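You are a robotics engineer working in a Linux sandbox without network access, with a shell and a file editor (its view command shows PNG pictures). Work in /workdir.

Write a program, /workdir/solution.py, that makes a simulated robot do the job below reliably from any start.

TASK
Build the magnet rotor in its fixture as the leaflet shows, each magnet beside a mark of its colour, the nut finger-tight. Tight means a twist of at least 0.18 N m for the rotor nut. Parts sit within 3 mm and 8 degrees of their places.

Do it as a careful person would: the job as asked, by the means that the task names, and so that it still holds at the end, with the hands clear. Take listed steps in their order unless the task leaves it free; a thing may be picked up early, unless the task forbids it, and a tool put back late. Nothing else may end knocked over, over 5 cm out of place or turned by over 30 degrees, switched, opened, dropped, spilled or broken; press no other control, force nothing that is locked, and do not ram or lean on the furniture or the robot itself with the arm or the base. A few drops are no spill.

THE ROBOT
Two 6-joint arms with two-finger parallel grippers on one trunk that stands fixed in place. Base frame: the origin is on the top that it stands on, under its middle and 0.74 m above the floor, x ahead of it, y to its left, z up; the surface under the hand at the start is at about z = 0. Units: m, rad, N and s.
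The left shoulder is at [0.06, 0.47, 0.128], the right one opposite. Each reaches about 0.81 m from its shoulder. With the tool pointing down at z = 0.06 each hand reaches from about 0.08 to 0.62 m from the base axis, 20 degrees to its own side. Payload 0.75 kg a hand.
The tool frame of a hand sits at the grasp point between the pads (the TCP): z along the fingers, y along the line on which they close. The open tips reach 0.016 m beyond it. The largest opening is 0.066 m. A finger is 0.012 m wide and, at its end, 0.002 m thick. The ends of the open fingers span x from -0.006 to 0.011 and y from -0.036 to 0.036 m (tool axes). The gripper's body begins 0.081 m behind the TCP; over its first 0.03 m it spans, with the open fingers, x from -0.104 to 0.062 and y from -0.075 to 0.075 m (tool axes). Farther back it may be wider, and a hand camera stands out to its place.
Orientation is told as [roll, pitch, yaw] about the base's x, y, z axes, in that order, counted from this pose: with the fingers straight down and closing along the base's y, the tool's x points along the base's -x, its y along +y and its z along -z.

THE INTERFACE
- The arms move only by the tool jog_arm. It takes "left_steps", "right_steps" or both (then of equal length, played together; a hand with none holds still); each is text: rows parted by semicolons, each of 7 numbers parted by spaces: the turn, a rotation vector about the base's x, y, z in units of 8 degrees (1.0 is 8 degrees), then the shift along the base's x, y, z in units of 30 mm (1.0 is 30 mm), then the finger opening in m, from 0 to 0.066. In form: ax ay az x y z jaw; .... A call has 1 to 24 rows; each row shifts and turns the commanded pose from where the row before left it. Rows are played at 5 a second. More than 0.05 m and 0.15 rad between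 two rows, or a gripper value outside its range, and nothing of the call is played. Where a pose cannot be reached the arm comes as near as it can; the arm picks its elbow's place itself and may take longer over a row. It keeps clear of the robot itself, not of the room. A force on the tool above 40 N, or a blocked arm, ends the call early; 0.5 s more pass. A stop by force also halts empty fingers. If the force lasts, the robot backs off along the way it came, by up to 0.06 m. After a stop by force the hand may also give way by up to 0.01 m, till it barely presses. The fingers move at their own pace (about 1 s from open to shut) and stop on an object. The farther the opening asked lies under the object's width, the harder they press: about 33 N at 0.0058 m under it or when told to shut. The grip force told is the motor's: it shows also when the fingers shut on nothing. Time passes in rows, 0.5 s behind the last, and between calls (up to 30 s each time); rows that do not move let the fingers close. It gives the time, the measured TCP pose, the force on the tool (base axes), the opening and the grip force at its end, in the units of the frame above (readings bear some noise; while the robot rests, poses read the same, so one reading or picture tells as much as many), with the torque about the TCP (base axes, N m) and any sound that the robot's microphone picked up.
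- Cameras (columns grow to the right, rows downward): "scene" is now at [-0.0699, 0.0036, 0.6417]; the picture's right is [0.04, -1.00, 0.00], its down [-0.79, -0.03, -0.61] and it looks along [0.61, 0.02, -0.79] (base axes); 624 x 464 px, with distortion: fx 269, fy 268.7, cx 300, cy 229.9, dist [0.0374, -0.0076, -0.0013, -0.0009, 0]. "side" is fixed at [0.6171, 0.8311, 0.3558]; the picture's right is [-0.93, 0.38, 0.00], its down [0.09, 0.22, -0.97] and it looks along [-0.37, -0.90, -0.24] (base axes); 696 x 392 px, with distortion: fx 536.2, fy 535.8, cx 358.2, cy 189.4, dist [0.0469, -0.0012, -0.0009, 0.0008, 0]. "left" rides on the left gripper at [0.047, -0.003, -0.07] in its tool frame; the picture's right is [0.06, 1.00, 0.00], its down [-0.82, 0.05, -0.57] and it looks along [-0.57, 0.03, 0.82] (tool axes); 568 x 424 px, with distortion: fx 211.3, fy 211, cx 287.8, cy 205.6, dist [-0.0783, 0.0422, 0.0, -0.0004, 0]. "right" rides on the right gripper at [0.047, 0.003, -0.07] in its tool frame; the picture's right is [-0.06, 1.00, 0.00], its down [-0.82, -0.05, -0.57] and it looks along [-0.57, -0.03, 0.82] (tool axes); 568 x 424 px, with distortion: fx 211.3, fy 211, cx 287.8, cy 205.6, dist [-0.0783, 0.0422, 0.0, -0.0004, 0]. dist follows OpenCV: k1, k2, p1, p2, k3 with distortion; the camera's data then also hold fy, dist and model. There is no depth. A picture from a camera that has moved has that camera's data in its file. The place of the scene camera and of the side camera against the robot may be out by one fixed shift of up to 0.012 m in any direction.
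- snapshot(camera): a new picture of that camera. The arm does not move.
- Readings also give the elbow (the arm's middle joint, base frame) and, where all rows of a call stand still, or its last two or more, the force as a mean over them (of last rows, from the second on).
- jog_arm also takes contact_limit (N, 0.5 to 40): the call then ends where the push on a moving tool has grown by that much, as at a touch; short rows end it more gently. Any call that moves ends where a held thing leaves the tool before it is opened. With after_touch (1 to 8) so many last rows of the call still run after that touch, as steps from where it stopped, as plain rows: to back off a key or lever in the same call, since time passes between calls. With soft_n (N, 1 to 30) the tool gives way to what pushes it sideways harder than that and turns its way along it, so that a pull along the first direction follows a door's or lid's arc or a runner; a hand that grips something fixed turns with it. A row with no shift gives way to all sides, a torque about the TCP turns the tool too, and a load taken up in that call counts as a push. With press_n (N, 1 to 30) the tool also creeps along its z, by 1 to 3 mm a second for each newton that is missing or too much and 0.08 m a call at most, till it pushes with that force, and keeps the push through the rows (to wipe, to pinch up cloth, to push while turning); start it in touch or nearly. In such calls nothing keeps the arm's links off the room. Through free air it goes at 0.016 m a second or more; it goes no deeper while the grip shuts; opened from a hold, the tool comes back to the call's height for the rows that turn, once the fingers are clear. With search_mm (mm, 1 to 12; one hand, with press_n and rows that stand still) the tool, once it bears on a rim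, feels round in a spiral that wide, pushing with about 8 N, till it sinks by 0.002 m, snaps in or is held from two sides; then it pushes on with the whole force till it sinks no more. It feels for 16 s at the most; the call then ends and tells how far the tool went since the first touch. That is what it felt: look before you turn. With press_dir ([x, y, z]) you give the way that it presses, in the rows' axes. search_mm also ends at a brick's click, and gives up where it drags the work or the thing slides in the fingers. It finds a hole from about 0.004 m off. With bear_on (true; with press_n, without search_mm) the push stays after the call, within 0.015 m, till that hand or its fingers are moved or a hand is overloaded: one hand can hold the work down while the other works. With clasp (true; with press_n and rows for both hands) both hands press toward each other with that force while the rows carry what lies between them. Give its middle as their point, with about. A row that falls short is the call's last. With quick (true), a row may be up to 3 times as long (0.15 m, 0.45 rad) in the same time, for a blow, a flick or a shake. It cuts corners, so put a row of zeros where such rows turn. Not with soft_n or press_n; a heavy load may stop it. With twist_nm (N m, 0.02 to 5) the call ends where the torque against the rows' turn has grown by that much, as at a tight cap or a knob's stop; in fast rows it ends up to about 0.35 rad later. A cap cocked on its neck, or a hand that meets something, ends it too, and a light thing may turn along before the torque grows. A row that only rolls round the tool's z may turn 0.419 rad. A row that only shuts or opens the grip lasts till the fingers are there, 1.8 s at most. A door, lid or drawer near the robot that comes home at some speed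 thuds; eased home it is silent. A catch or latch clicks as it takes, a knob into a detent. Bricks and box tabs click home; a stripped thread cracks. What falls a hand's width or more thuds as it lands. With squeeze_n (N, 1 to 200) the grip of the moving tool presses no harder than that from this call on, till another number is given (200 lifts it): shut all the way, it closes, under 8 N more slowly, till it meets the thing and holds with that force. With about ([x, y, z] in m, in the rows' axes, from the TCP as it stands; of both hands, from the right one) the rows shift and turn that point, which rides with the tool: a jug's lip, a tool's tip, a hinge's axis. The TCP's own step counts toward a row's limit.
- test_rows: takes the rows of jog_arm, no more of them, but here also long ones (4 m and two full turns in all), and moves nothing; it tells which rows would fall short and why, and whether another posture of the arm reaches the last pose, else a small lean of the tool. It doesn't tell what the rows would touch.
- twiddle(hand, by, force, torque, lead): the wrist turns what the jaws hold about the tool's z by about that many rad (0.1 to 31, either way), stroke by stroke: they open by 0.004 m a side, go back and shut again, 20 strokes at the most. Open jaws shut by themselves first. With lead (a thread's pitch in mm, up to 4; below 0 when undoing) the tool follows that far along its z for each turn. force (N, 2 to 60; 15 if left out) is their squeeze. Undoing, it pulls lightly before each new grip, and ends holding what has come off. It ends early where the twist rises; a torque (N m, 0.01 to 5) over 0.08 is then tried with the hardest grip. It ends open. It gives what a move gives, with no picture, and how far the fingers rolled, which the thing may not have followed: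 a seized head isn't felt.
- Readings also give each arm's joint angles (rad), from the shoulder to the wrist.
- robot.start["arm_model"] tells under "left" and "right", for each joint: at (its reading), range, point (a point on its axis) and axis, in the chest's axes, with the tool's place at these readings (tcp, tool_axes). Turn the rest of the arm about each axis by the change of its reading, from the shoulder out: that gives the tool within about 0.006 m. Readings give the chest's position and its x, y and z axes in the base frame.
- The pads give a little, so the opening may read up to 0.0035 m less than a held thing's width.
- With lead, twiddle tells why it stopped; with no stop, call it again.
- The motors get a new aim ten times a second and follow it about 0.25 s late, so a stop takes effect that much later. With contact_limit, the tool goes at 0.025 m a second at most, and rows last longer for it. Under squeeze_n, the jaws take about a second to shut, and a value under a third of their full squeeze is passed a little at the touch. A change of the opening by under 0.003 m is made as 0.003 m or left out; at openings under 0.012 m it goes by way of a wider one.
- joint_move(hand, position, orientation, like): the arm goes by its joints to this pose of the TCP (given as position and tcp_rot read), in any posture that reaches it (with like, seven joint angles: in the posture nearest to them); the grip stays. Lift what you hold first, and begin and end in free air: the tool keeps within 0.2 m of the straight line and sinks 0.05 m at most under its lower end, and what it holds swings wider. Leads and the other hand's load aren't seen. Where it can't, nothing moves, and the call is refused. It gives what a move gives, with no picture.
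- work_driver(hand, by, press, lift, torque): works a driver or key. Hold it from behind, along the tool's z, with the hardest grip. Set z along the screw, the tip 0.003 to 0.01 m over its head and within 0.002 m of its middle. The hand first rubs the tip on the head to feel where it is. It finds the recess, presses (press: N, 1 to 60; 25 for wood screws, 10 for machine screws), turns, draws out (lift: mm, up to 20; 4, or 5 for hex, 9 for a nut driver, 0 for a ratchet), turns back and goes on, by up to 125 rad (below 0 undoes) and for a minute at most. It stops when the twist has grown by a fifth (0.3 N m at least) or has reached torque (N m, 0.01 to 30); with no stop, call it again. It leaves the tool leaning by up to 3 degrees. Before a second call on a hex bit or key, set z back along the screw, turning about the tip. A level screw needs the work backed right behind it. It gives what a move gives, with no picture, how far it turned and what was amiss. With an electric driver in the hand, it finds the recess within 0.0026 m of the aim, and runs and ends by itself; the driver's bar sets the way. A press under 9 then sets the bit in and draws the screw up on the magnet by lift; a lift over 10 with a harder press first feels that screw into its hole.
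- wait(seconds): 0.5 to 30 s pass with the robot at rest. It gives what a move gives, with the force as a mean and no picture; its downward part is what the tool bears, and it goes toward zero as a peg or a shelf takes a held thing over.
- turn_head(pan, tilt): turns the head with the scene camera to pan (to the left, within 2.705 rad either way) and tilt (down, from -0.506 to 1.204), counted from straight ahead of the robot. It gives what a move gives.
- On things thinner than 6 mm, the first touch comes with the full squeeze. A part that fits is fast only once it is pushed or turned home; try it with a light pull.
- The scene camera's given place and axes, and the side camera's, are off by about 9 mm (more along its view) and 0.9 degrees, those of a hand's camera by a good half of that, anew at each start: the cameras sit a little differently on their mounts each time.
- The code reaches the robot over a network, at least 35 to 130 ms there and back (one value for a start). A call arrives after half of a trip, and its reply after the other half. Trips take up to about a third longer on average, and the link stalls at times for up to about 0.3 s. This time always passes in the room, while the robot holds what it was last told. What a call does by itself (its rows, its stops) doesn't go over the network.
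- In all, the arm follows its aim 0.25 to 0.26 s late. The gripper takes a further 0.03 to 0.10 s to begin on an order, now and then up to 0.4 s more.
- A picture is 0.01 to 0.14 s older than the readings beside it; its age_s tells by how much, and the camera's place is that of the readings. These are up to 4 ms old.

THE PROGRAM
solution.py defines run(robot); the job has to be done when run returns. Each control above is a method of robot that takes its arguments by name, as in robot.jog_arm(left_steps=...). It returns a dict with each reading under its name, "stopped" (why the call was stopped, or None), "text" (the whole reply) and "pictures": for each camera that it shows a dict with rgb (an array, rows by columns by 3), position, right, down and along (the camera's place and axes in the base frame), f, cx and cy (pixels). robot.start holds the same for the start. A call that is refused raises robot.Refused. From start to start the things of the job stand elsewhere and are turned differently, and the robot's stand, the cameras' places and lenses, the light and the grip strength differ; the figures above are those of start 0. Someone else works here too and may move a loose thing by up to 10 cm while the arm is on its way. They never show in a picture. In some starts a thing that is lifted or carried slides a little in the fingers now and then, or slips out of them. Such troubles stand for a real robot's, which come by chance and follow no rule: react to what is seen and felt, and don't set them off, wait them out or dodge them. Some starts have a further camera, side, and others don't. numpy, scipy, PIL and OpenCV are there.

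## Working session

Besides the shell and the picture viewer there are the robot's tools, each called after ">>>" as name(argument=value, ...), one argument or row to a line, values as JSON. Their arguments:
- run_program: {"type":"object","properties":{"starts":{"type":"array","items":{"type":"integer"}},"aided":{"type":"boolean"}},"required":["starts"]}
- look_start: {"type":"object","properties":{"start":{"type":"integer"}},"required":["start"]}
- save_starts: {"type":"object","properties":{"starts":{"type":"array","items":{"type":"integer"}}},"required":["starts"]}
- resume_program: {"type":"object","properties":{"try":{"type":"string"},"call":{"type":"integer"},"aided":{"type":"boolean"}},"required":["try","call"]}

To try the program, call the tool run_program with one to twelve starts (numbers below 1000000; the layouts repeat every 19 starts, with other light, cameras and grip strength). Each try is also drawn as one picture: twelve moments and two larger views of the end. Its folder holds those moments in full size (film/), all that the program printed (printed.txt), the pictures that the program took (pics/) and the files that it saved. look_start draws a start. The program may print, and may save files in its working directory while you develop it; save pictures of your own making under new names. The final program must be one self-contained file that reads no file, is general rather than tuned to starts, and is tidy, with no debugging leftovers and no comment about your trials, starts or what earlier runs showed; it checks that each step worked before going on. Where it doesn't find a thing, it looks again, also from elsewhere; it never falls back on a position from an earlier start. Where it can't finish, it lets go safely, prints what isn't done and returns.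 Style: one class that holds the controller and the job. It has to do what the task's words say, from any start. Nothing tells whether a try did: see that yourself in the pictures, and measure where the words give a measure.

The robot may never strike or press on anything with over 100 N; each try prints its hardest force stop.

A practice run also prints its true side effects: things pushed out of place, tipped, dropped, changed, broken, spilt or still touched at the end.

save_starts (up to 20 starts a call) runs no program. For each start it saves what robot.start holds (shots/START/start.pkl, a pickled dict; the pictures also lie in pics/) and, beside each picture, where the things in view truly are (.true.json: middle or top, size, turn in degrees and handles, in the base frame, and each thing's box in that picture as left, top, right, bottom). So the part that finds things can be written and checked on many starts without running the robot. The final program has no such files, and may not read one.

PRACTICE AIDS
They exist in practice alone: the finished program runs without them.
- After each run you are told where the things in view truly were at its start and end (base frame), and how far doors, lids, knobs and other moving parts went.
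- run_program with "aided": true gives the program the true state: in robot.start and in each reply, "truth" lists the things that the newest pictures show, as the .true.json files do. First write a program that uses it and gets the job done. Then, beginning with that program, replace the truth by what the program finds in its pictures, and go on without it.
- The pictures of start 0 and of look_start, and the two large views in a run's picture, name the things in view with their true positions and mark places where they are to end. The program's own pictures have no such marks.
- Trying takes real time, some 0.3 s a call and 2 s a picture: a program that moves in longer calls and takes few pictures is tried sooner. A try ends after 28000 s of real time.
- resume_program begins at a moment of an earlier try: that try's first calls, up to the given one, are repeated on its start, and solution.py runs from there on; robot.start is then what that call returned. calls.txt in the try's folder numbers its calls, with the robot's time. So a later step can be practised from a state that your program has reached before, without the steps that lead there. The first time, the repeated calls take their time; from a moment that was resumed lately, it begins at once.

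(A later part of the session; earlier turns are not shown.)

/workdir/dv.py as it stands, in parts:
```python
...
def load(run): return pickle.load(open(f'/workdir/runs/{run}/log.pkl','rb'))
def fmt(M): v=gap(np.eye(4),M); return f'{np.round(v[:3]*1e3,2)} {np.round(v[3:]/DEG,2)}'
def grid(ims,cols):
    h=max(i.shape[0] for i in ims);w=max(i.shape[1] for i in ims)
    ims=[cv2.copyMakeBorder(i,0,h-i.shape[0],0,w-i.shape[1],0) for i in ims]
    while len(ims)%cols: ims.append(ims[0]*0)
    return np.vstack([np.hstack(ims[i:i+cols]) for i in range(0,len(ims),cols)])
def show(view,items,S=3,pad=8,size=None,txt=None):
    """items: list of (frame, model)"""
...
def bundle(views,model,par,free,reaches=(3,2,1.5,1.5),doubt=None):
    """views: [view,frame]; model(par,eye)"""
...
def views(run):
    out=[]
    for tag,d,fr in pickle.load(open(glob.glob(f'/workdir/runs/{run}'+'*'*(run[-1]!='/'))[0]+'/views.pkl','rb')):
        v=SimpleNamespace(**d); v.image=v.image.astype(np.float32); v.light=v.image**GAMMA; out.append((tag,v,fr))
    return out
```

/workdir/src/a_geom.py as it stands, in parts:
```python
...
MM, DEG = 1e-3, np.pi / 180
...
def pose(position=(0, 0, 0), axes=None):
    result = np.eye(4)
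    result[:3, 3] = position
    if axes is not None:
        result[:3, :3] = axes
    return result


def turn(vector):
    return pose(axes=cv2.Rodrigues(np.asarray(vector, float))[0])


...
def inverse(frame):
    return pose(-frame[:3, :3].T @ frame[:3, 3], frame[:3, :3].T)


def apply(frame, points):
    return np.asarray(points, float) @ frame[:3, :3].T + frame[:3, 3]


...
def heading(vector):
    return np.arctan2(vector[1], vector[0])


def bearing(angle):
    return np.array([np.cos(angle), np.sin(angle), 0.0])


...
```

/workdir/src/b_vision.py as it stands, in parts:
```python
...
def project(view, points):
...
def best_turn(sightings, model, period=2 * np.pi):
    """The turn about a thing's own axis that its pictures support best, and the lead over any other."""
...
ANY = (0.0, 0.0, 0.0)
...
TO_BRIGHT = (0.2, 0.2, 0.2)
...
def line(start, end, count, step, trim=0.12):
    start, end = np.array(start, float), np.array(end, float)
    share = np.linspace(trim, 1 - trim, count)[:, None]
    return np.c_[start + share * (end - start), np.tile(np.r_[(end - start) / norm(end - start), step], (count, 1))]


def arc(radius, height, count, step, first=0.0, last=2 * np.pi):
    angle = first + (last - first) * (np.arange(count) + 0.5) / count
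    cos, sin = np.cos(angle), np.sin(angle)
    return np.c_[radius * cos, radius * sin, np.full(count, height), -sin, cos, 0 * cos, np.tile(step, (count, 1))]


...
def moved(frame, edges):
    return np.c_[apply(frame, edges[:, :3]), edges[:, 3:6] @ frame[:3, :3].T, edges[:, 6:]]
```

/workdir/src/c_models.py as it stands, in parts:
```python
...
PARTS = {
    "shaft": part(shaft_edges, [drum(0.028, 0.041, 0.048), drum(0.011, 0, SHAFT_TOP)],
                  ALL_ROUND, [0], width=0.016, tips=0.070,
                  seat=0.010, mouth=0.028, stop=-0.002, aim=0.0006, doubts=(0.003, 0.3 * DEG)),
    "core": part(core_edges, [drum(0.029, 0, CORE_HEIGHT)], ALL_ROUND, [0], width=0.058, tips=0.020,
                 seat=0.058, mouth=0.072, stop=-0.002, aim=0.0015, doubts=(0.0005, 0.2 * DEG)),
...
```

```bash
cd /workdir; sed -n 1,185p runs/019_start13/log.txt | cut -c1-330 | grep -v " sight \| held "; echo; grep -A40 "===== nut" runs/019_start11/log.txt | cut -c1-330
```

```text
2 calibrate_camera True [-1.8 -2.4  8.5] [ 0.4  0.2 -0.1]
4 calibrate_camera True [ 3.1 -5.  -4. ] [-0.2 -0.1 -0. ]
7 survey fixture[208   2] tray[ 170 -208] shaft[120 -76] core[154  90] ring[246 236] nut[ 244 -118] stand[190 170]
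===== shaft None
7 plan_pick shaft right direct=True lean 0
36 find_key 90 False
36 plan_pick shaft right direct=False lean 0
40 sink None (1.9,-0.3,4.0|3) F3 e1.75
43 sink None (1.9,-0.3,4.0|3) (0.2,-0.1,2.8|4) (0.4,0.5,0.7|4) (-1.0,0.1,-0.2|4) F4 e1.75
69 sink shaft (-2.5,-2.1,5.1|-2) (-2.3,-1.2,4.3|-2) (-1.7,-0.4,4.3|-2) (-1.8,-0.4,2.6|-2) (-1.7,-0.4,2.7|-3) (-1.5,0.1,2.1|-2) (-1.2,0.6,1.7|-1) (-1.1,0.7,1.7|-2) (-0.7,1.6,0.9|2) (-0.0,2.3,1.0|6) (0.0,2.4,1.0|6) (-0.0,2.4,1.0|6) (-0.1,2.5,1.1|8) F16 e1.02
75 plan_pick shaft left direct=True lean 0
125 find_key -226 True
125 plan_pick shaft left direct=True lean 0
131 sink None (0.2,-0.8,6.5|2) F6 e0.97
133 sink None (0.2,-0.8,6.5|2) (2.2,-2.8,6.3|4) (0.3,0.4,-0.7|3) F10 e0.98
151 sink shaft (-2.5,0.8,38.9|-5) (-3.0,0.4,36.4|-6) (-2.3,-0.1,34.5|-5) (-0.7,-1.2,33.1|-3) (1.0,-3.1,33.0|1) (0.6,-1.5,29.9|2) F6 e1.20
158 sink shaft (0.6,-0.0,34.5|-1) (0.5,-0.6,34.3|-1) (0.5,-0.8,33.2|0) (0.0,0.9,28.8|-0) F13 e1.23
166 sink shaft (2.3,-1.3,41.1|-1) (2.0,-1.3,39.9|1) (1.4,-0.2,35.6|2) (-0.2,-0.9,33.7|2) (-0.6,-0.3,31.8|1) (-1.1,1.2,28.2|1) F8 e1.23
173 sink shaft (0.4,-1.3,36.0|-2) (0.5,-0.6,35.8|1) (0.4,-0.7,33.7|1) (0.5,-0.5,31.8|2) (0.5,-0.4,30.3|2) F6 e1.21
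178 sink shaft (0.5,-0.4,30.3|2) (-0.0,0.3,27.7|2) (-0.2,0.9,25.2|2) (0.0,0.5,24.8|2) (0.3,0.4,22.8|2) (0.4,0.1,22.1|5) F5 e1.24
184 sink shaft (0.4,0.1,22.1|5) (2.1,-1.0,21.5|8) (3.5,-0.1,16.4|4) (2.4,-0.0,12.3|3) (1.0,0.2,7.8|4) (0.2,0.5,3.2|4) (-0.2,0.4,0.7|3) (-0.4,0.3,-2.2|8) F8 e1.30
199 survey fixture[208   2] tray[ 170 -208] stand[190 170] core[154  90] ring[246 236] nut[ 244 -118]
===== core None
199 plan_pick core left direct=True lean 0
209 plan_pick core left direct=True lean 0
224 sink None (0.5,1.6,26.8|4) (0.8,0.6,22.2|4) (1.1,0.3,18.7|5) (1.1,-0.8,14.9|4) (0.8,0.2,11.0|5) (0.8,-0.3,6.9|4) F5 e1.87
227 sink None (0.8,-0.3,6.9|4) (0.8,-0.8,5.7|5) (0.7,0.3,4.0|4) (0.5,0.6,1.3|4) (0.5,0.6,-0.0|4) F5 e1.88
247 sink core (-1.3,-1.7,80.0|-8) (-0.1,-1.9,79.6|-4) (0.5,-2.1,77.2|-0) (0.4,-1.0,72.8|-1) F11 e1.06
250 sink core (0.4,-1.0,72.8|-1) (-0.1,0.1,68.8|-2) (0.8,0.5,67.5|-1) (0.7,0.5,65.0|-1) F13 e1.08
269 sink core (0.7,0.5,65.0|-1) (0.5,1.0,60.0|-1) (1.0,1.2,57.4|-3) (1.2,1.4,53.5|-1) (1.3,0.7,52.9|-2) (1.1,1.2,50.2|-1) (0.7,1.3,45.5|-2) (-0.2,1.9,41.7|-1) (0.1,1.2,39.6|-1) (0.1,0.8,36.7|-1) (-0.0,1.0,32.5|-2) (-0.3,0.6,28.9|-2) (0.0,0.2,27.2|-1) (0.4,-0.2,25.1|-0) (0.0,-0.1,21.7|-1) (0.2,0.0,17.5|-1) (-0.1,0.5,13.4|1) (-0.1
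===== red 1
274 plan_pick red right direct=True lean 0
296 sink None (-2.2,-1.4,12.0|3) (-0.1,-0.8,9.8|3) (0.0,0.7,7.4|5) F5 e2.13
300 sink None (0.0,0.7,7.4|5) (0.2,0.6,5.7|5) (0.3,-0.5,4.2|4) (0.8,-0.1,2.8|5) (0.7,0.1,0.8|5) (0.6,-0.2,-0.8|5) F5 e2.14
317 sink red (1.8,0.9,48.1|4) (1.5,-0.3,46.8|2) (0.2,-0.4,44.8|3) (0.2,-0.1,44.8|1) (0.1,0.1,42.9|2) (0.3,0.2,42.2|3) F19 e1.01
322 sink red (0.3,0.2,42.2|3) (0.1,0.3,40.6|5) (-0.3,0.4,39.4|3) (-0.0,0.5,37.5|3) (-0.1,0.4,35.7|3) (0.1,0.5,33.5|2) F17 e1.03
325 sink red (0.1,0.5,33.5|2) (0.0,-0.2,27.8|1) (0.0,-0.3,25.7|2) (0.3,-0.0,24.1|2) F16 e1.07
===== red 3
330 plan_pick red right direct=True lean 0
334 travel miss [ 1.  -1.   4.9]
343 sink None (0.1,0.3,12.9|4) (0.1,-0.3,9.7|5) (-0.1,-0.8,6.8|5) F5 e2.28
347 sink None (-0.1,-0.8,6.8|5) (0.0,-0.2,5.0|5) (0.6,0.8,3.1|4) (0.6,0.9,1.6|5) (0.4,0.9,0.2|4) F4 e2.29
367 sink red (0.1,0.3,50.1|-4) (-0.2,0.1,50.2|-2) (-0.2,0.7,50.0|2) (-0.1,1.5,48.9|2) (-0.3,0.1,45.6|4) (-0.6,-0.5,44.0|3) (-0.5,0.8,43.1|4) (-0.3,0.6,41.6|6) F7 e1.15
374 sink red (0.3,0.9,48.9|3) (-0.1,-0.5,47.0|4) (-0.0,-0.3,44.7|4) (0.1,-0.2,43.9|2) (0.2,-0.1,41.3|4) F5 e1.13
378 sink red (0.2,-0.1,41.3|4) (-0.1,-0.2,40.2|4) (0.0,-0.3,39.5|3) (0.2,0.4,37.9|4) (-0.1,0.4,36.1|5) (0.0,0.7,33.5|5) F5 e1.15
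381 sink red (0.0,0.7,33.5|5) (-0.0,0.7,29.9|5) (-0.0,0.8,25.4|4) (-0.2,0.8,22.7|5) F5 e1.18
===== red 5
387 plan_pick red right direct=True lean 0
400 sink None (-0.6,0.3,14.6|4) (-0.5,1.0,11.2|4) (-0.8,0.1,6.9|5) F5 e2.42
404 sink None (-0.8,0.1,6.9|5) (-0.6,-0.1,5.7|4) (0.3,-0.1,4.2|5) (0.2,-0.4,2.1|4) (0.7,-0.2,-0.1|4) F4 e2.43
419 sink red (1.3,1.8,46.8|-2) (1.2,1.9,47.1|3) (0.9,1.8,44.0|3) (0.5,0.6,40.4|4) F9 e1.20
427 sink red (-0.1,1.1,46.2|3) (-0.8,1.1,45.9|2) (-0.8,1.2,44.6|2) (-1.0,0.2,42.6|2) (-1.5,-0.9,40.8|2) F17 e1.24
434 sink red (0.7,-0.2,48.3|1) (0.2,-0.3,46.5|0) (-0.1,0.2,45.6|2) (-0.4,0.1,43.5|3) (-0.8,-0.8,41.6|2) F16 e1.27
442 sink red (2.2,0.8,49.1|2) (1.5,-0.3,47.6|2) (0.7,-0.8,46.0|2) (0.7,-0.8,44.6|2) (0.8,0.1,44.4|3) (0.1,-0.1,42.6|1) (0.2,-0.3,41.7|2) F14 e1.29
448 sink red (0.2,-0.3,41.7|2) (0.0,-0.2,40.1|2) (0.1,0.3,40.0|3) (-0.1,-0.2,37.4|2) (0.2,-0.0,36.4|2) (0.3,0.2,34.7|2) (0.3,0.2,34.2|2) F12 e1.32
452 sink red (0.3,0.2,34.2|2) (0.7,0.3,30.7|3) (0.6,0.7,28.2|3) (0.6,0.6,26.2|4) (0.7,0.9,24.1|9) F14 e1.36
===== blue 0
457 plan_pick blue right direct=True lean 0
470 sink None (0.5,-0.5,15.4|5) (0.3,-0.4,11.5|4) (0.1,-0.3,7.3|5) F5 e2.06
475 sink None (0.1,-0.3,7.3|5) (0.2,-0.4,6.3|4) (0.3,-0.6,3.1|3) (0.4,0.1,2.2|4) (0.7,0.7,0.8|4) (-0.0,-0.0,-0.2|4) F5 e2.07
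493 sink blue (1.9,-0.6,50.1|4) (0.2,-1.2,46.5|4) (-0.2,-1.1,46.4|2) (0.1,-0.0,45.7|4) (0.1,1.0,44.7|4) (-0.4,-0.2,40.1|4) F7 e1.07
497 sink blue (-0.4,-0.2,40.1|4) (-0.2,0.3,39.9|4) (-0.3,0.6,38.6|4) (0.0,0.2,36.7|4) (-0.2,-0.3,33.4|4) F7 e1.09
500 sink blue (-0.2,-0.3,33.4|4) (0.0,0.5,31.0|5) (0.2,0.7,27.7|5) (0.2,-0.0,22.6|4) F5 e1.13
===== blue 2
505 plan_pick blue right direct=True lean 0
518 sink None (-0.2,-0.8,15.4|4) (-0.5,-1.0,10.6|5) (0.3,-0.3,8.1|4) F4 e2.21
523 sink None (0.3,-0.3,8.1|4) (0.3,0.1,5.6|5) (0.4,0.8,4.0|5) (0.2,-0.6,1.8|4) (0.3,-0.5,1.0|5) (0.7,0.0,-1.2|5) F5 e2.23
539 sink blue (4.0,3.3,48.7|-4) (3.8,2.9,46.2|3) (2.2,1.0,39.9|7) F21 e0.96
544 sink blue (-0.5,1.7,45.9|4) (0.3,0.2,43.6|3) (0.4,0.1,42.2|3) F24 e0.82
552 sink blue (0.4,0.1,42.2|3) (0.1,-0.3,40.7|3) (0.4,-0.2,39.9|1) (0.2,0.3,38.9|4) (-0.2,-0.3,38.3|4) (-0.2,0.2,38.2|5) (-0.4,0.2,38.1|5) (-0.9,0.4,38.1|6) (-1.0,0.4,38.0|9) F21 e0.87

===== nut None
734 plan_pick nut right direct=True lean 0
742 sight #114 r nut_edges q0.70 [-8.8 -4.8  2. ] [-0.2  0.3 -0. ]
742 plan_pick nut right direct=True lean 0
746 sight #115 r nut_edges q0.66 [-2.   0.3 -1.8] [-0.3 -0.1 -0. ]
748 sight #116 r nut_edges q0.62 [ 0.4 -0.3 -0.1] [-0.3 -0.1 -0. ]
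751 sink None (0.8,-0.6,14.0|4) (-0.8,-0.9,9.3|4) (-0.7,-0.9,7.5|4) F4 e1.63
756 sink None (-0.7,-0.9,7.5|4) (-0.6,-0.6,5.8|3) (-0.1,-0.4,3.6|4) (-0.1,-0.3,2.4|4) (0.4,0.2,0.6|4) (0.3,0.3,-0.2|4) F4 e1.63
759 held #117 nut q0.60 w26.2 [-0.1  0.  -0.3] [-0.1 -0.6 -0. ]
767 held #118 nut q0.51 w26.2 [0. 0. 0.] [0. 0. 0.]
Traceback (most recent call last):
  File "solution.py", line 1374, in run
    try: b.build()
         ~~~~~~~^^
  File "solution.py", line 1304, in build
    self.fit_part(name, slot)
    ~~~~~~~~~~~~~^^^^^^^^^^^^
  File "solution.py", line 1369, in fp2
    def fp2(*a): P('=====',*a); return fp(*a)
                                       ~~^^^^
  File "solution.py", line 1282, in fit_part
    self.mount(arm, slot)
    ~~~~~~~~~~^^^^^^^^^^^
  File "solution.py", line 1234, in mount
    self.check_load(arm)
    ~~~~~~~~~~~~~~~^^^^^
  File "solution.py", line 1344, in cl2
    try: cl(arm)
         ~~^^^^^
  File "solution.py", line 1176, in check_load
    raise Trouble(f"the {name} does not sit well in the fingers")
<run_path>.Trouble: the nut does not sit well in the fingers
```

```bash
cd /workdir; cat > t10.py <<'E'
from dv import *
V=views('019_start13')
ims=[]
for i in (133,135,136,142,146,150):
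    tag,v,fr=V[i]
    ims.append(show(v,[],S=1,pad=None,txt=f'{i} {tag}')[60:330,130:450])
ims=[cv2.resize(i,None,fx=1.6,fy=1.6) for i in ims]
cv2.imwrite('v/a.png',grid(ims,3))
E
python t10.py
```

```text
(no output)
```

View /workdir/v/a.png

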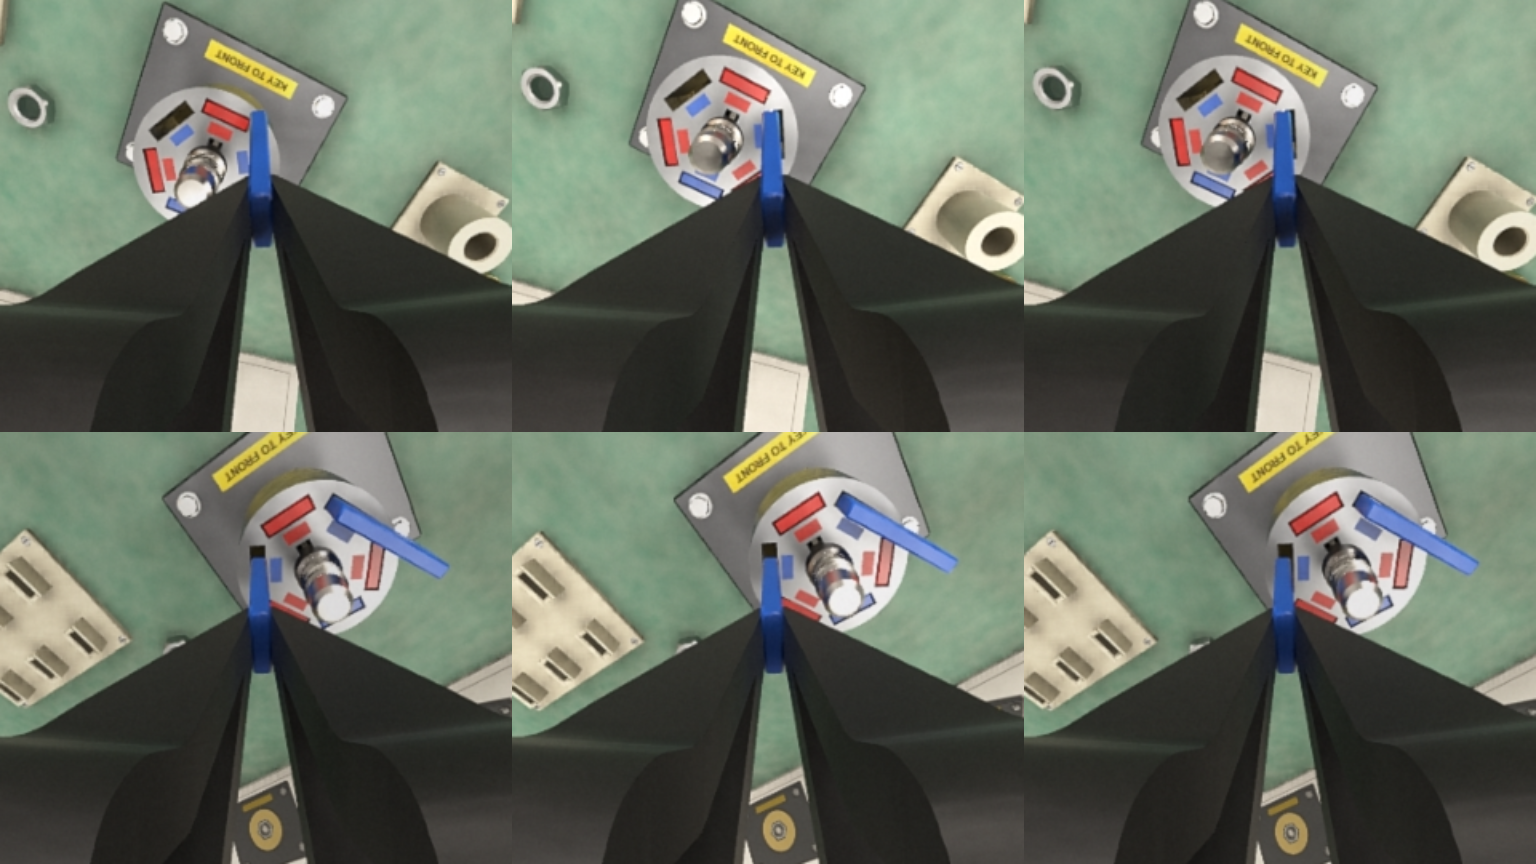

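```bash
cd /workdir; sed -n 165,222p runs/019_start13/log.txt | cut -c1-330 | head -40; cat > t10.py <<'E'
from dv import *
V=views('019_start13')
ims=[]
for i in (113,115,119,121,123,125,127,129,131,133,135):
    tag,v,fr=V[i]
    if not tag.startswith('held'): i-=1; tag,v,fr=V[i]
    t2,v2,f2=V[i+1]
    it=[(fr[0],PARTS['blue'].edges)]
    if t2.startswith('core'): it.append((inverse(np.eye(4))@v.pose@inverse(v2.pose)@f2[0],core_edges))
    im=show(v,it,S=4,pad=None)[100*4:225*4,235*4:330*4].copy(); cv2.putText(im,f'{i}',(2,13),0,.5,(255,255,255),1)
    ims.append(im); print(i,tag,fmt(inverse(fr[1])@fr[0]@turn(np.pi*Y)), fmt(fr[1]@turn(np.pi*Y)))
cv2.imwrite('v/a.png',grid(ims,4))
E
python t10.py
```

```text
===== blue 2
505 plan_pick blue right direct=True lean 0
511 sight #101 r tray_edges q0.96 [-2.2  1.5 -0.1] [ 0.1 -0.1 -1.2]
514 sight #102 r magnet_edgesblue0.016 q0.90 [  7.8  -0.4 -10.5] [0.1 0.2 0.2]
516 sight #103 r magnet_edgesblue0.016 q0.90 [ 4.7  0.1 -8.1] [0.1 0.1 0.3]
518 sink None (-0.2,-0.8,15.4|4) (-0.5,-1.0,10.6|5) (0.3,-0.3,8.1|4) F4 e2.21
523 sink None (0.3,-0.3,8.1|4) (0.3,0.1,5.6|5) (0.4,0.8,4.0|5) (0.2,-0.6,1.8|4) (0.3,-0.5,1.0|5) (0.7,0.0,-1.2|5) F5 e2.23
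526 held #104 blue q0.89 w4.0 [-0.6  0.1  0.1] [ 0.1  0.3 -0. ]
534 held #105 blue q0.82 w4.0 [0.1 0.1 1.8] [ 0.  -2.5  0.1]
534 sight #106 r core_edges[1, 3, 5, 0] q0.96 [1.4 3.8 0.1] [-0.   0.1 -1.4]
537 held #107 blue q0.84 w4.0 [ 6.   0.3 -1.7] [-0.1 -7.6 -0.1]
537 sight #108 r core_edges[1, 3, 5, 0] q0.96 [ 0.3  2.5 -0.1] [ 0.2 -0.3 -1.8]
539 sink blue (4.0,3.3,48.7|-4) (3.8,2.9,46.2|3) (2.2,1.0,39.9|7) F21 e0.96
540 held #109 blue q0.84 w4.0 [ 0.1  0.  -0.4] [ 0.1  0.3 -0. ]
540 sight #110 r core_edges[1, 3, 5, 0] q0.92 [-2.   0.9 -0. ] [ 0.2 -0.1 -3.8]
542 held #111 blue q0.84 w4.0 [-0.7 -0.1 -0. ] [0.1 1.1 0. ]
542 sight #112 r core_edges[1, 3, 5, 0] q0.93 [-1.1  0.  -0.1] [ 0.1 -0.2 -2.9]
544 sink blue (-0.5,1.7,45.9|4) (0.3,0.2,43.6|3) (0.4,0.1,42.2|3) F24 e0.82
552 sink blue (0.4,0.1,42.2|3) (0.1,-0.3,40.7|3) (0.4,-0.2,39.9|1) (0.2,0.3,38.9|4) (-0.2,-0.3,38.3|4) (-0.2,0.2,38.2|5) (-0.4,0.2,38.1|5) (-0.9,0.4,38.1|6) (-1.0,0.4,38.0|9) F21 e0.87
554 held #113 blue q0.84 w4.0 [ 1.8  0.  -1.5] [ 0.1 -1.5  0. ]
554 sight #114 r core_edges[1, 3, 5, 0] q0.97 [-1.   0.3 -0. ] [-0.  -0.  -2.9]
555 held #115 blue q0.84 w4.0 [-1.2  0.2  0.6] [-0.   1.4 -0. ]
555 sight #116 r core_edges[1, 3, 5, 0] q0.96 [-1.  -0.1 -0.2] [ 0.1 -0.2 -2.8]
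561 sink blue (-1.6,-0.3,50.6|-6) (-1.2,-0.4,50.8|2) (-0.7,0.0,50.1|2) (0.3,1.2,48.5|2) (0.2,0.7,45.1|4) (0.1,0.3,43.3|3) (-0.0,-0.0,38.8|4) F11 e0.82
564 sink blue (-0.0,-0.0,38.8|4) (0.0,0.1,38.7|0) (-0.4,1.2,36.8|9) (-2.0,1.3,36.4|11) F20 e0.84
568 held #117 blue q0.86 w4.0 [ 1.3 -0.1 -1.1] [ 0.2 -1.1  0. ]
568 sight #118 r core_edges[1, 3, 5, 0] q0.92 [-1.3 -0.1 -0.1] [ 0.4  0.  -2.9]
570 held #119 blue q0.84 w4.0 [-1.3  0.1  0.7] [-0.1  1.4 -0. ]
570 sight #120 r core_edges[1, 3, 5, 0] q0.98 [-1.  -0.9 -0.2] [-0.1 -0.3 -2.6]
575 sink blue (-2.6,-0.1,48.7|-1) (-2.3,-0.3,46.8|-3) (-1.3,-0.4,46.5|3) (-1.1,0.2,44.5|1) (-0.3,0.9,42.9|4) (-0.2,1.0,42.0|5) F6 e0.81
576 held #121 blue q0.86 w4.0 [ 0.5 -0.1 -0.9] [0.1 0.1 0. ]
576 sight #122 r core_edges[1, 3, 5, 0] q0.97 [-1.4 -0.6 -0.2] [-0.1 -0.1 -2.6]
577 held #123 blue q0.84 w4.0 [-0.8  0.2  0.5] [-0.1  0.8 -0. ]
577 sight #124 r core_edges[1, 3, 5, 0] q0.94 [-1.8 -0.6  0.1] [ 0.5  0.1 -2.7]
581 sink blue (-0.0,0.6,49.5|2) (-0.4,-0.4,46.9|3) (-0.5,-0.1,45.2|4) (-0.5,-0.0,43.3|4) (-0.4,0.3,41.4|4) F22 e0.86
590 sink blue (-0.4,0.3,41.4|4) (-0.7,-0.5,38.8|3) (-0.7,-0.4,39.0|1) (-0.3,0.7,38.3|1) (-0.2,0.6,36.8|3) (-0.0,1.0,36.3|3) (-0.7,0.3,35.9|6) (-0.9,0.2,36.0|6) (-0.8,0.5,35.9|4) (-1.3,1.2,36.1|9) F19 e0.92
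593 held #125 blue q0.84 w4.0 [-0.2  0.1  0.1] [ 0.2  0.3 -0. ]
593 sight #126 r core_edges[1, 3, 5, 0] q0.92 [-1.2 -0.8 -0.3] [ 0.2  0.1 -2.4]
595 held #127 blue q0.86 w4.0 [ 0.6 -0.1 -0.3] [-0.1 -0.7  0. ]
595 sight #128 r core_edges[1, 3, 5, 0] q0.92 [-1.5 -0.8 -0.2] [ 0.1 -0.1 -2.5]
113 held blue [-4.35  0.45 46.56] [-0.25 -9.9  -0.4 ] [189.51  25.39 155.15] [-2.14  8.13 24.74]
115 held blue [-3.07  0.59 46.17] [-0.24 -8.52 -0.36] [189.29  27.02 154.41] [-2.46  9.54 24.86]
119 held blue [-3.16  0.6  46.62] [-0.3  -8.18 -0.38] [188.01  26.01 152.88] [-2.3   9.46 24.94]
121 held blue [-3.77  0.5  47.45] [-0.43 -8.08 -0.43] [189.79  25.46 154.44] [-2.9   7.89 25.21]
123 held blue [-2.93  0.65 47.08] [-0.37 -7.29 -0.4 ] [188.65  26.89 154.94] [-2.16  7.51 25.27]
125 held blue [-2.69  0.72 47.01] [-0.53 -7.01 -0.39] [189.21  25.3  159.46] [-1.46  6.84 25.32]
127 held blue [-3.3   0.62 47.24] [-0.45 -7.7  -0.39] [190.23  25.93 153.13] [-1.68  6.64 25.3 ]
129 held blue [-3.75  0.53 47.83] [-0.53 -7.55 -0.43] [188.4   24.11 156.87] [-2.14  7.35 25.36]
131 held blue [-4.67  0.5  47.98] [-0.47 -8.89 -0.44] [188.1   25.1  151.65] [-2.38  7.1  25.35]
133 held blue [ 5.15  0.36 55.13] [-0.22 -9.98 -0.72] [186.86  25.79 159.56] [-2.15  8.47 25.53]
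135 held blue [ 4.93  0.26 56.91] [-0.31 -8.95 -0.87] [198.22  29.81 159.63] [-3.06 10.01 26.97]
```

View /workdir/v/a.png

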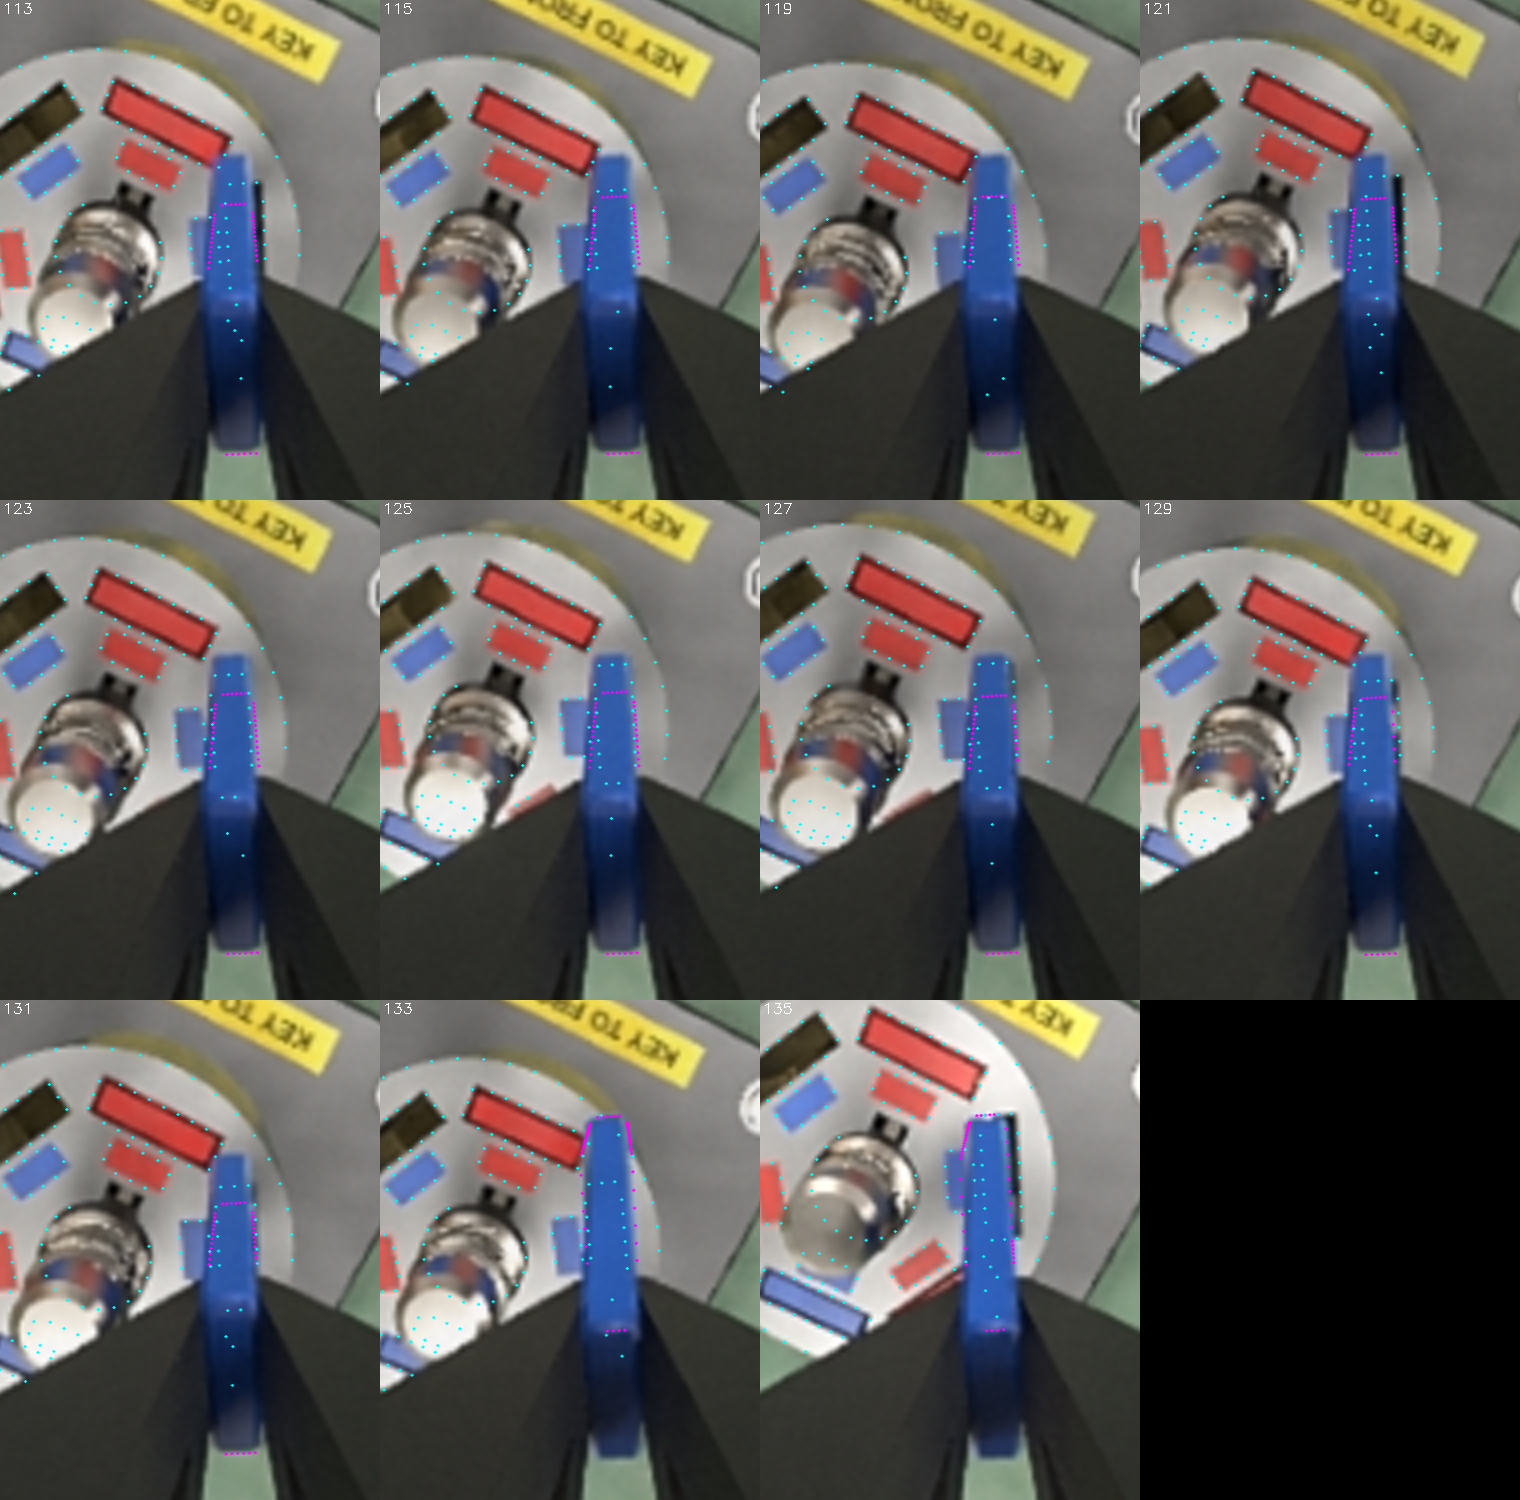

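```bash
cd /workdir; cat > t10.py <<'E'
from dv import *
V=views('019_start13')
ims=[]
for i in (104,105,107,109):
    tag,v,fr=V[i]
    it=[(fr[0],PARTS['blue'].edges)]
    im=show(v,it,S=4,pad=None)[100*4:225*4,235*4:330*4].copy(); cv2.putText(im,f'{i}',(2,13),0,.5,(255,255,255),1)
    ims.append(im)
for i in (165,166,167,168,169,173,175,177):
    tag,v,fr=V[i]
    ims.append(show(v,[(fr[0],nut_edges)],S=5,pad=28,size=380,txt=f'{i} {tag}'))
cv2.imwrite('v/a.png',grid(ims,4))
E
python t10.py; python - <<'E'
import json,glob
for s in (0,3,11):
    d=json.load(open(glob.glob(f'/workdir/shots/{s}/**/*scene*.true.json',recursive=True)[0]))
    for t in (d if isinstance(d,list) else d.get('things',d)):
        if 'nut' in json.dumps(t): print(t)
E
```

```text
{'name': 'rotor nut', 'centre': [0.202, -0.195, 0.006], 'size': [0.028, 0.024, 0.011], 'yaw': -6.0, 'tilt': 0, 'foot_top_z': [0.0, 0.011], 'box': [386, 298, 397, 310]}
{'name': 'rotor nut', 'centre': [0.345, -0.031, 0.006], 'size': [0.028, 0.024, 0.011], 'yaw': -144.0, 'tilt': 0, 'foot_top_z': [0.0, 0.011], 'box': [389, 205, 403, 217]}
{'name': 'rotor nut', 'centre': [0.418, -0.216, 0.006], 'size': [0.028, 0.024, 0.011], 'yaw': 137.0, 'tilt': 0, 'foot_top_z': [0.0, 0.011], 'box': [373, 179, 386, 189]}
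```

View /workdir/v/a.png

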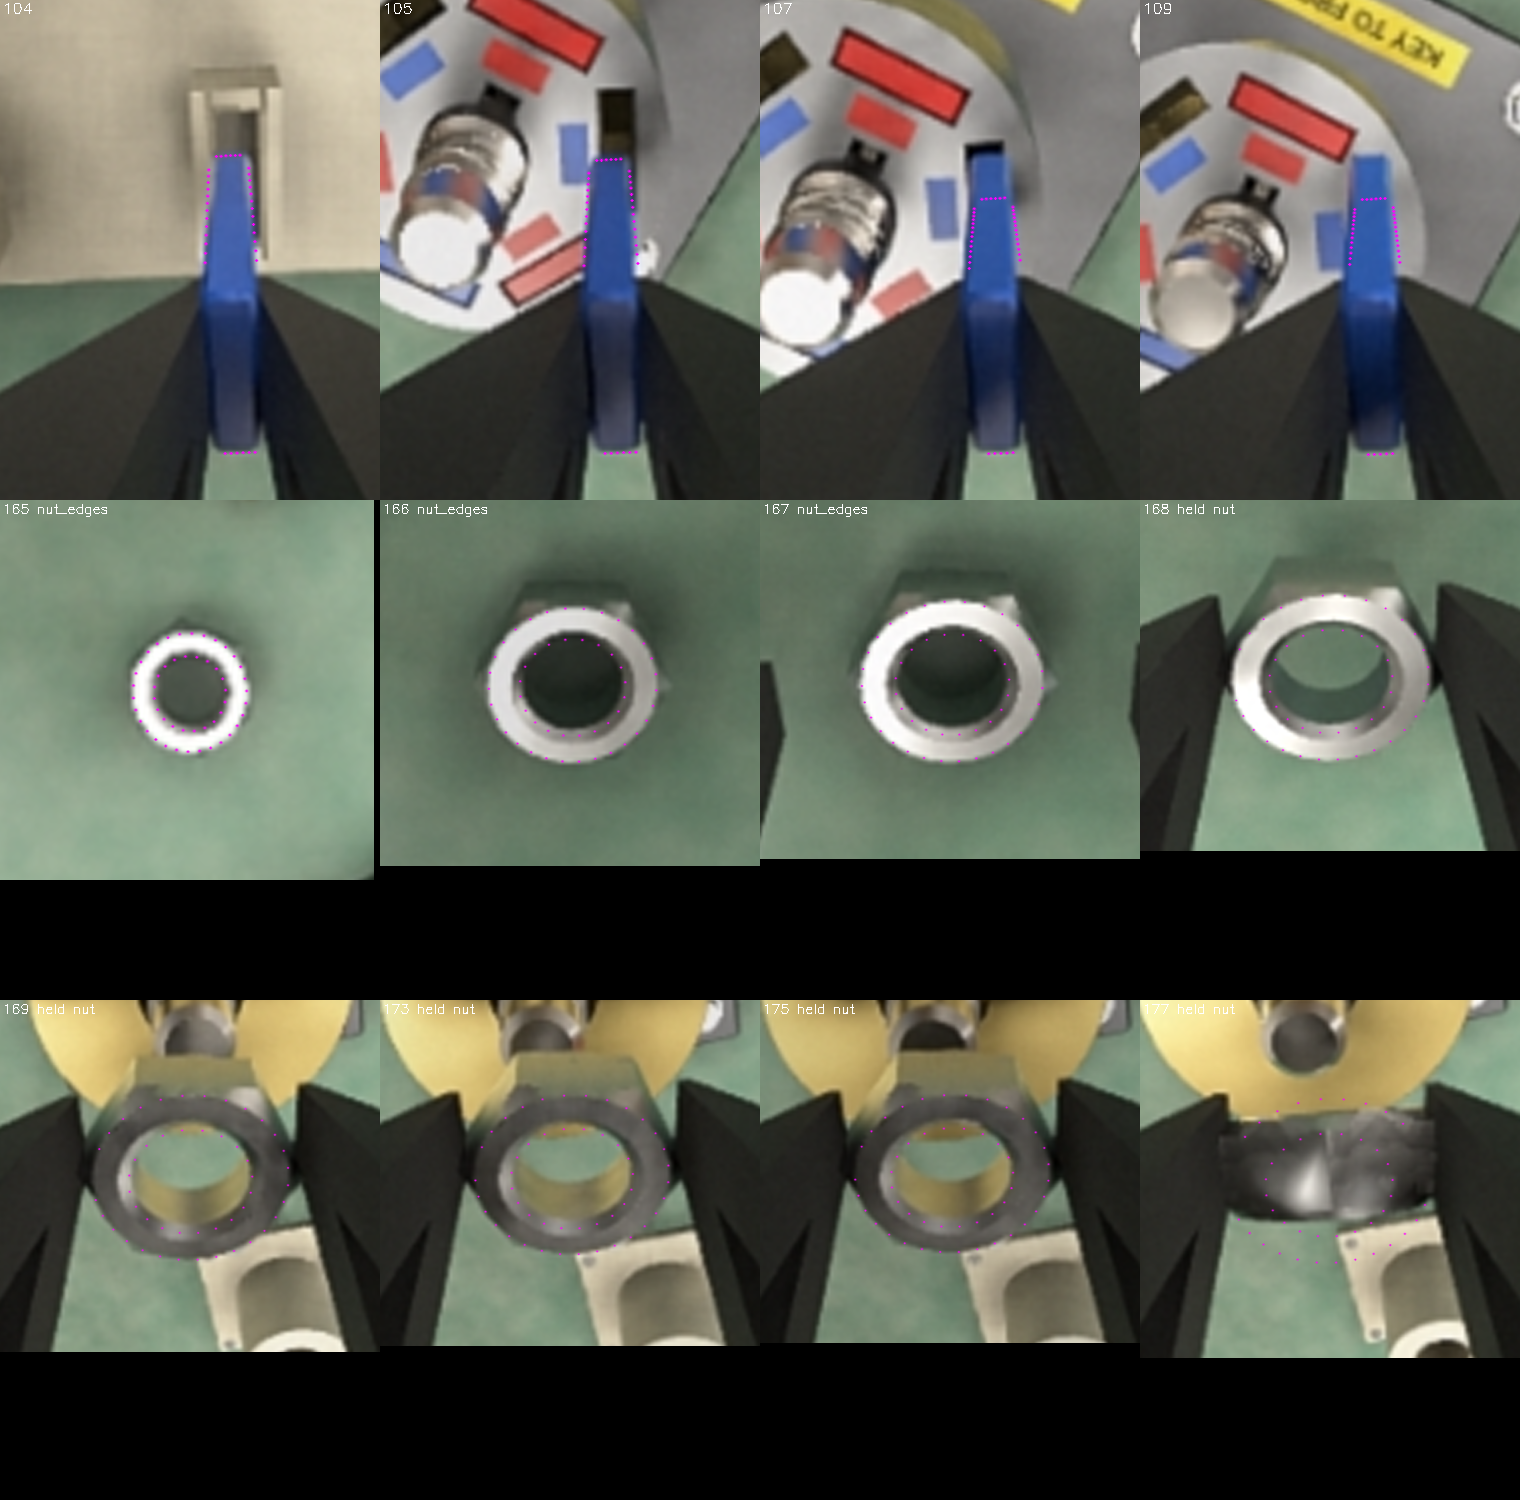

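```bash
cd /workdir; cat > t10.py <<'E'
from dv import *
V=views('019_start13'); W=views('019_start11')
ims=[]
for VV,I in ((V,(167,168,173)),(W,(115,117,118))):
  for i in I:
    tag,v,fr=VV[i]
    u=project(v,apply(fr[0],[0,0,.008]).reshape(1,3))[0].astype(int)
    im=v.image[u[1]-36:u[1]+30,u[0]-33:u[0]+33,::-1].astype(np.uint8)
    ims.append(cv2.resize(im,None,fx=7.5,fy=7.5,interpolation=cv2.INTER_CUBIC))
cv2.imwrite('v/a.png',grid(ims,3))
E
python t10.py; ls start0/pics; ls v | head -50
```

```text
000_left.json
000_left.png
000_right.json
000_right.png
000_scene.json
000_scene.png
000_side.json
000_side.png
a.png
all.png
b.png
```

View /workdir/v/a.png

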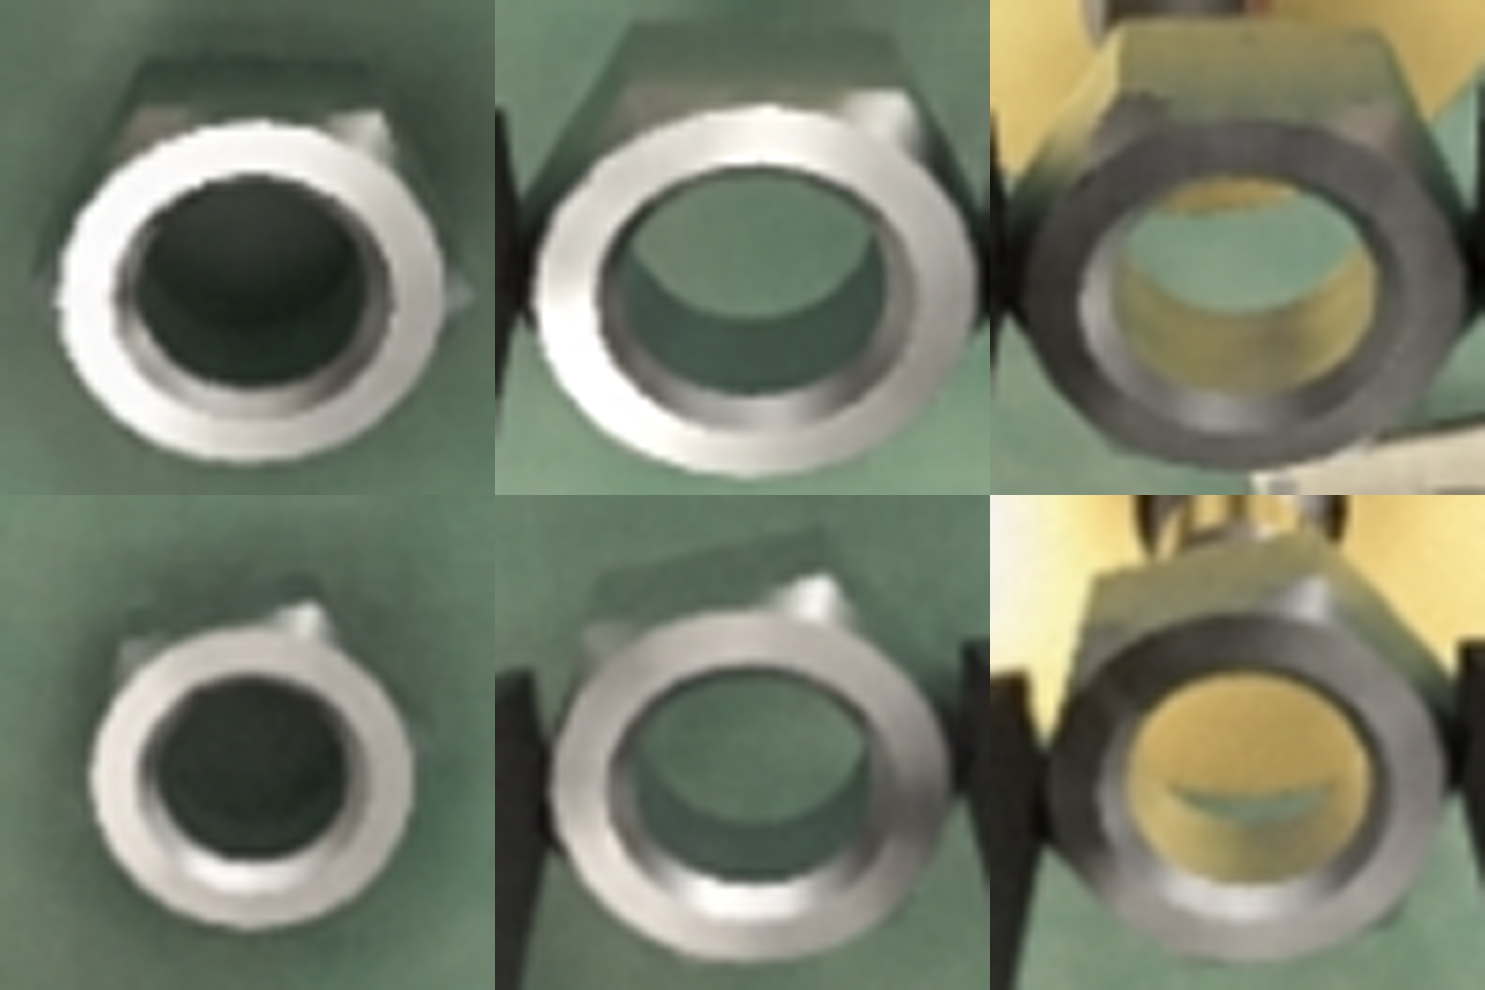

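```bash
cd /workdir; cat > b10.py <<'E'
from dv import *
V=views('019_start13'); W=views('019_start11')
def model(p,eye):
    near=heading(eye); H=0.011
    E=[arc(p['r1'],H,36,ANY),arc(p['r2'],H,14,ANY,near+1.0,near+2*np.pi-1.0),arc(p['r3'],H-p['c'],24,ANY),arc(p['r3'],p['c2'],8,ANY,near+np.pi-.8,near+np.pi+.8)]
    return np.vstack(E)
def hexe(eye,af=0.012):
    E=[]
    for k in range(6):
        a=k*np.pi/3
        if eye@bearing(a)>af+0.004: E.append(moved(turn(a*Z),line((af,-.0069,.0004),(af,.0069,.0004),7,TO_BRIGHT)))
    return np.vstack(E) if E else np.zeros((0,9))
par=dict(r1=.0114,r2=.0081,r3=.0069,c=.0012,c2=.0012)
vs=[[VV[i][1],VV[i][2][0]] for VV,I in ((V,(166,167,168,169,173,175)),(W,(115,116,117,118))) for i in I]
bundle(vs,model,par,['r1','r2','r3','c','c2'],(2,1.5,1.5,1.5),[.002]*3+[.03]*3)
ims=[]
for v,fr in vs:
    a,lead=best_turn([(v,fr)],hexe,60*DEG); print(round(a/DEG),round(lead), fmt(fr), round(np.degrees(heading((fr@turn(a*Z))[:3,0]))%60))
    ims.append(show(v,[(fr,partial(model,par)),(fr@turn(a*Z),hexe)],S=6,pad=5,size=380))
cv2.imwrite('v/a.png',grid(ims,4))
E
python b10.py; grep -i "nut" runs/019_start1[13]/*.txt | grep -v log.txt | head
```

```text
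med 0.082 {'r1': 11.44, 'r2': 8.44, 'r3': 7.03, 'c': 1.48, 'c2': 1.6}
28 56 [ 235.56 -121.34   -1.17] [-0.76 -0.55 -0.  ] 28
28 46 [ 235.43 -120.47   -1.02] [-0.67 -0.5   0.  ] 28
34 76 [ 236.05 -121.79   22.89] [-1.26 -0.23  0.26] 34
38 62 [197.47   6.07 142.56] [-0.3   1.23 38.09] 16
38 48 [193.65   7.19 142.38] [-2.66  2.42 38.13] 16
48 23 [195.13   8.86 136.75] [-1.87  1.79 38.11] 26
56 10 [ 420.9  -223.76   -0.06] [-0.55 -0.13 -0.01] 56
58 20 [ 421.44 -223.96   -0.28] [-0.5  -0.5  -0.01] 58
58 1 [ 418.89 -224.33   21.92] [-0.92  0.78 -0.06] 58
38 48 [268.57 -54.1  143.51] [-0.71  0.69 21.27] 59
runs/019_start11/printed.txt:<run_path>.Trouble: the nut does not sit well in the fingers
runs/019_start13/printed.txt:<run_path>.Trouble: the nut does not sit well in the fingers
```

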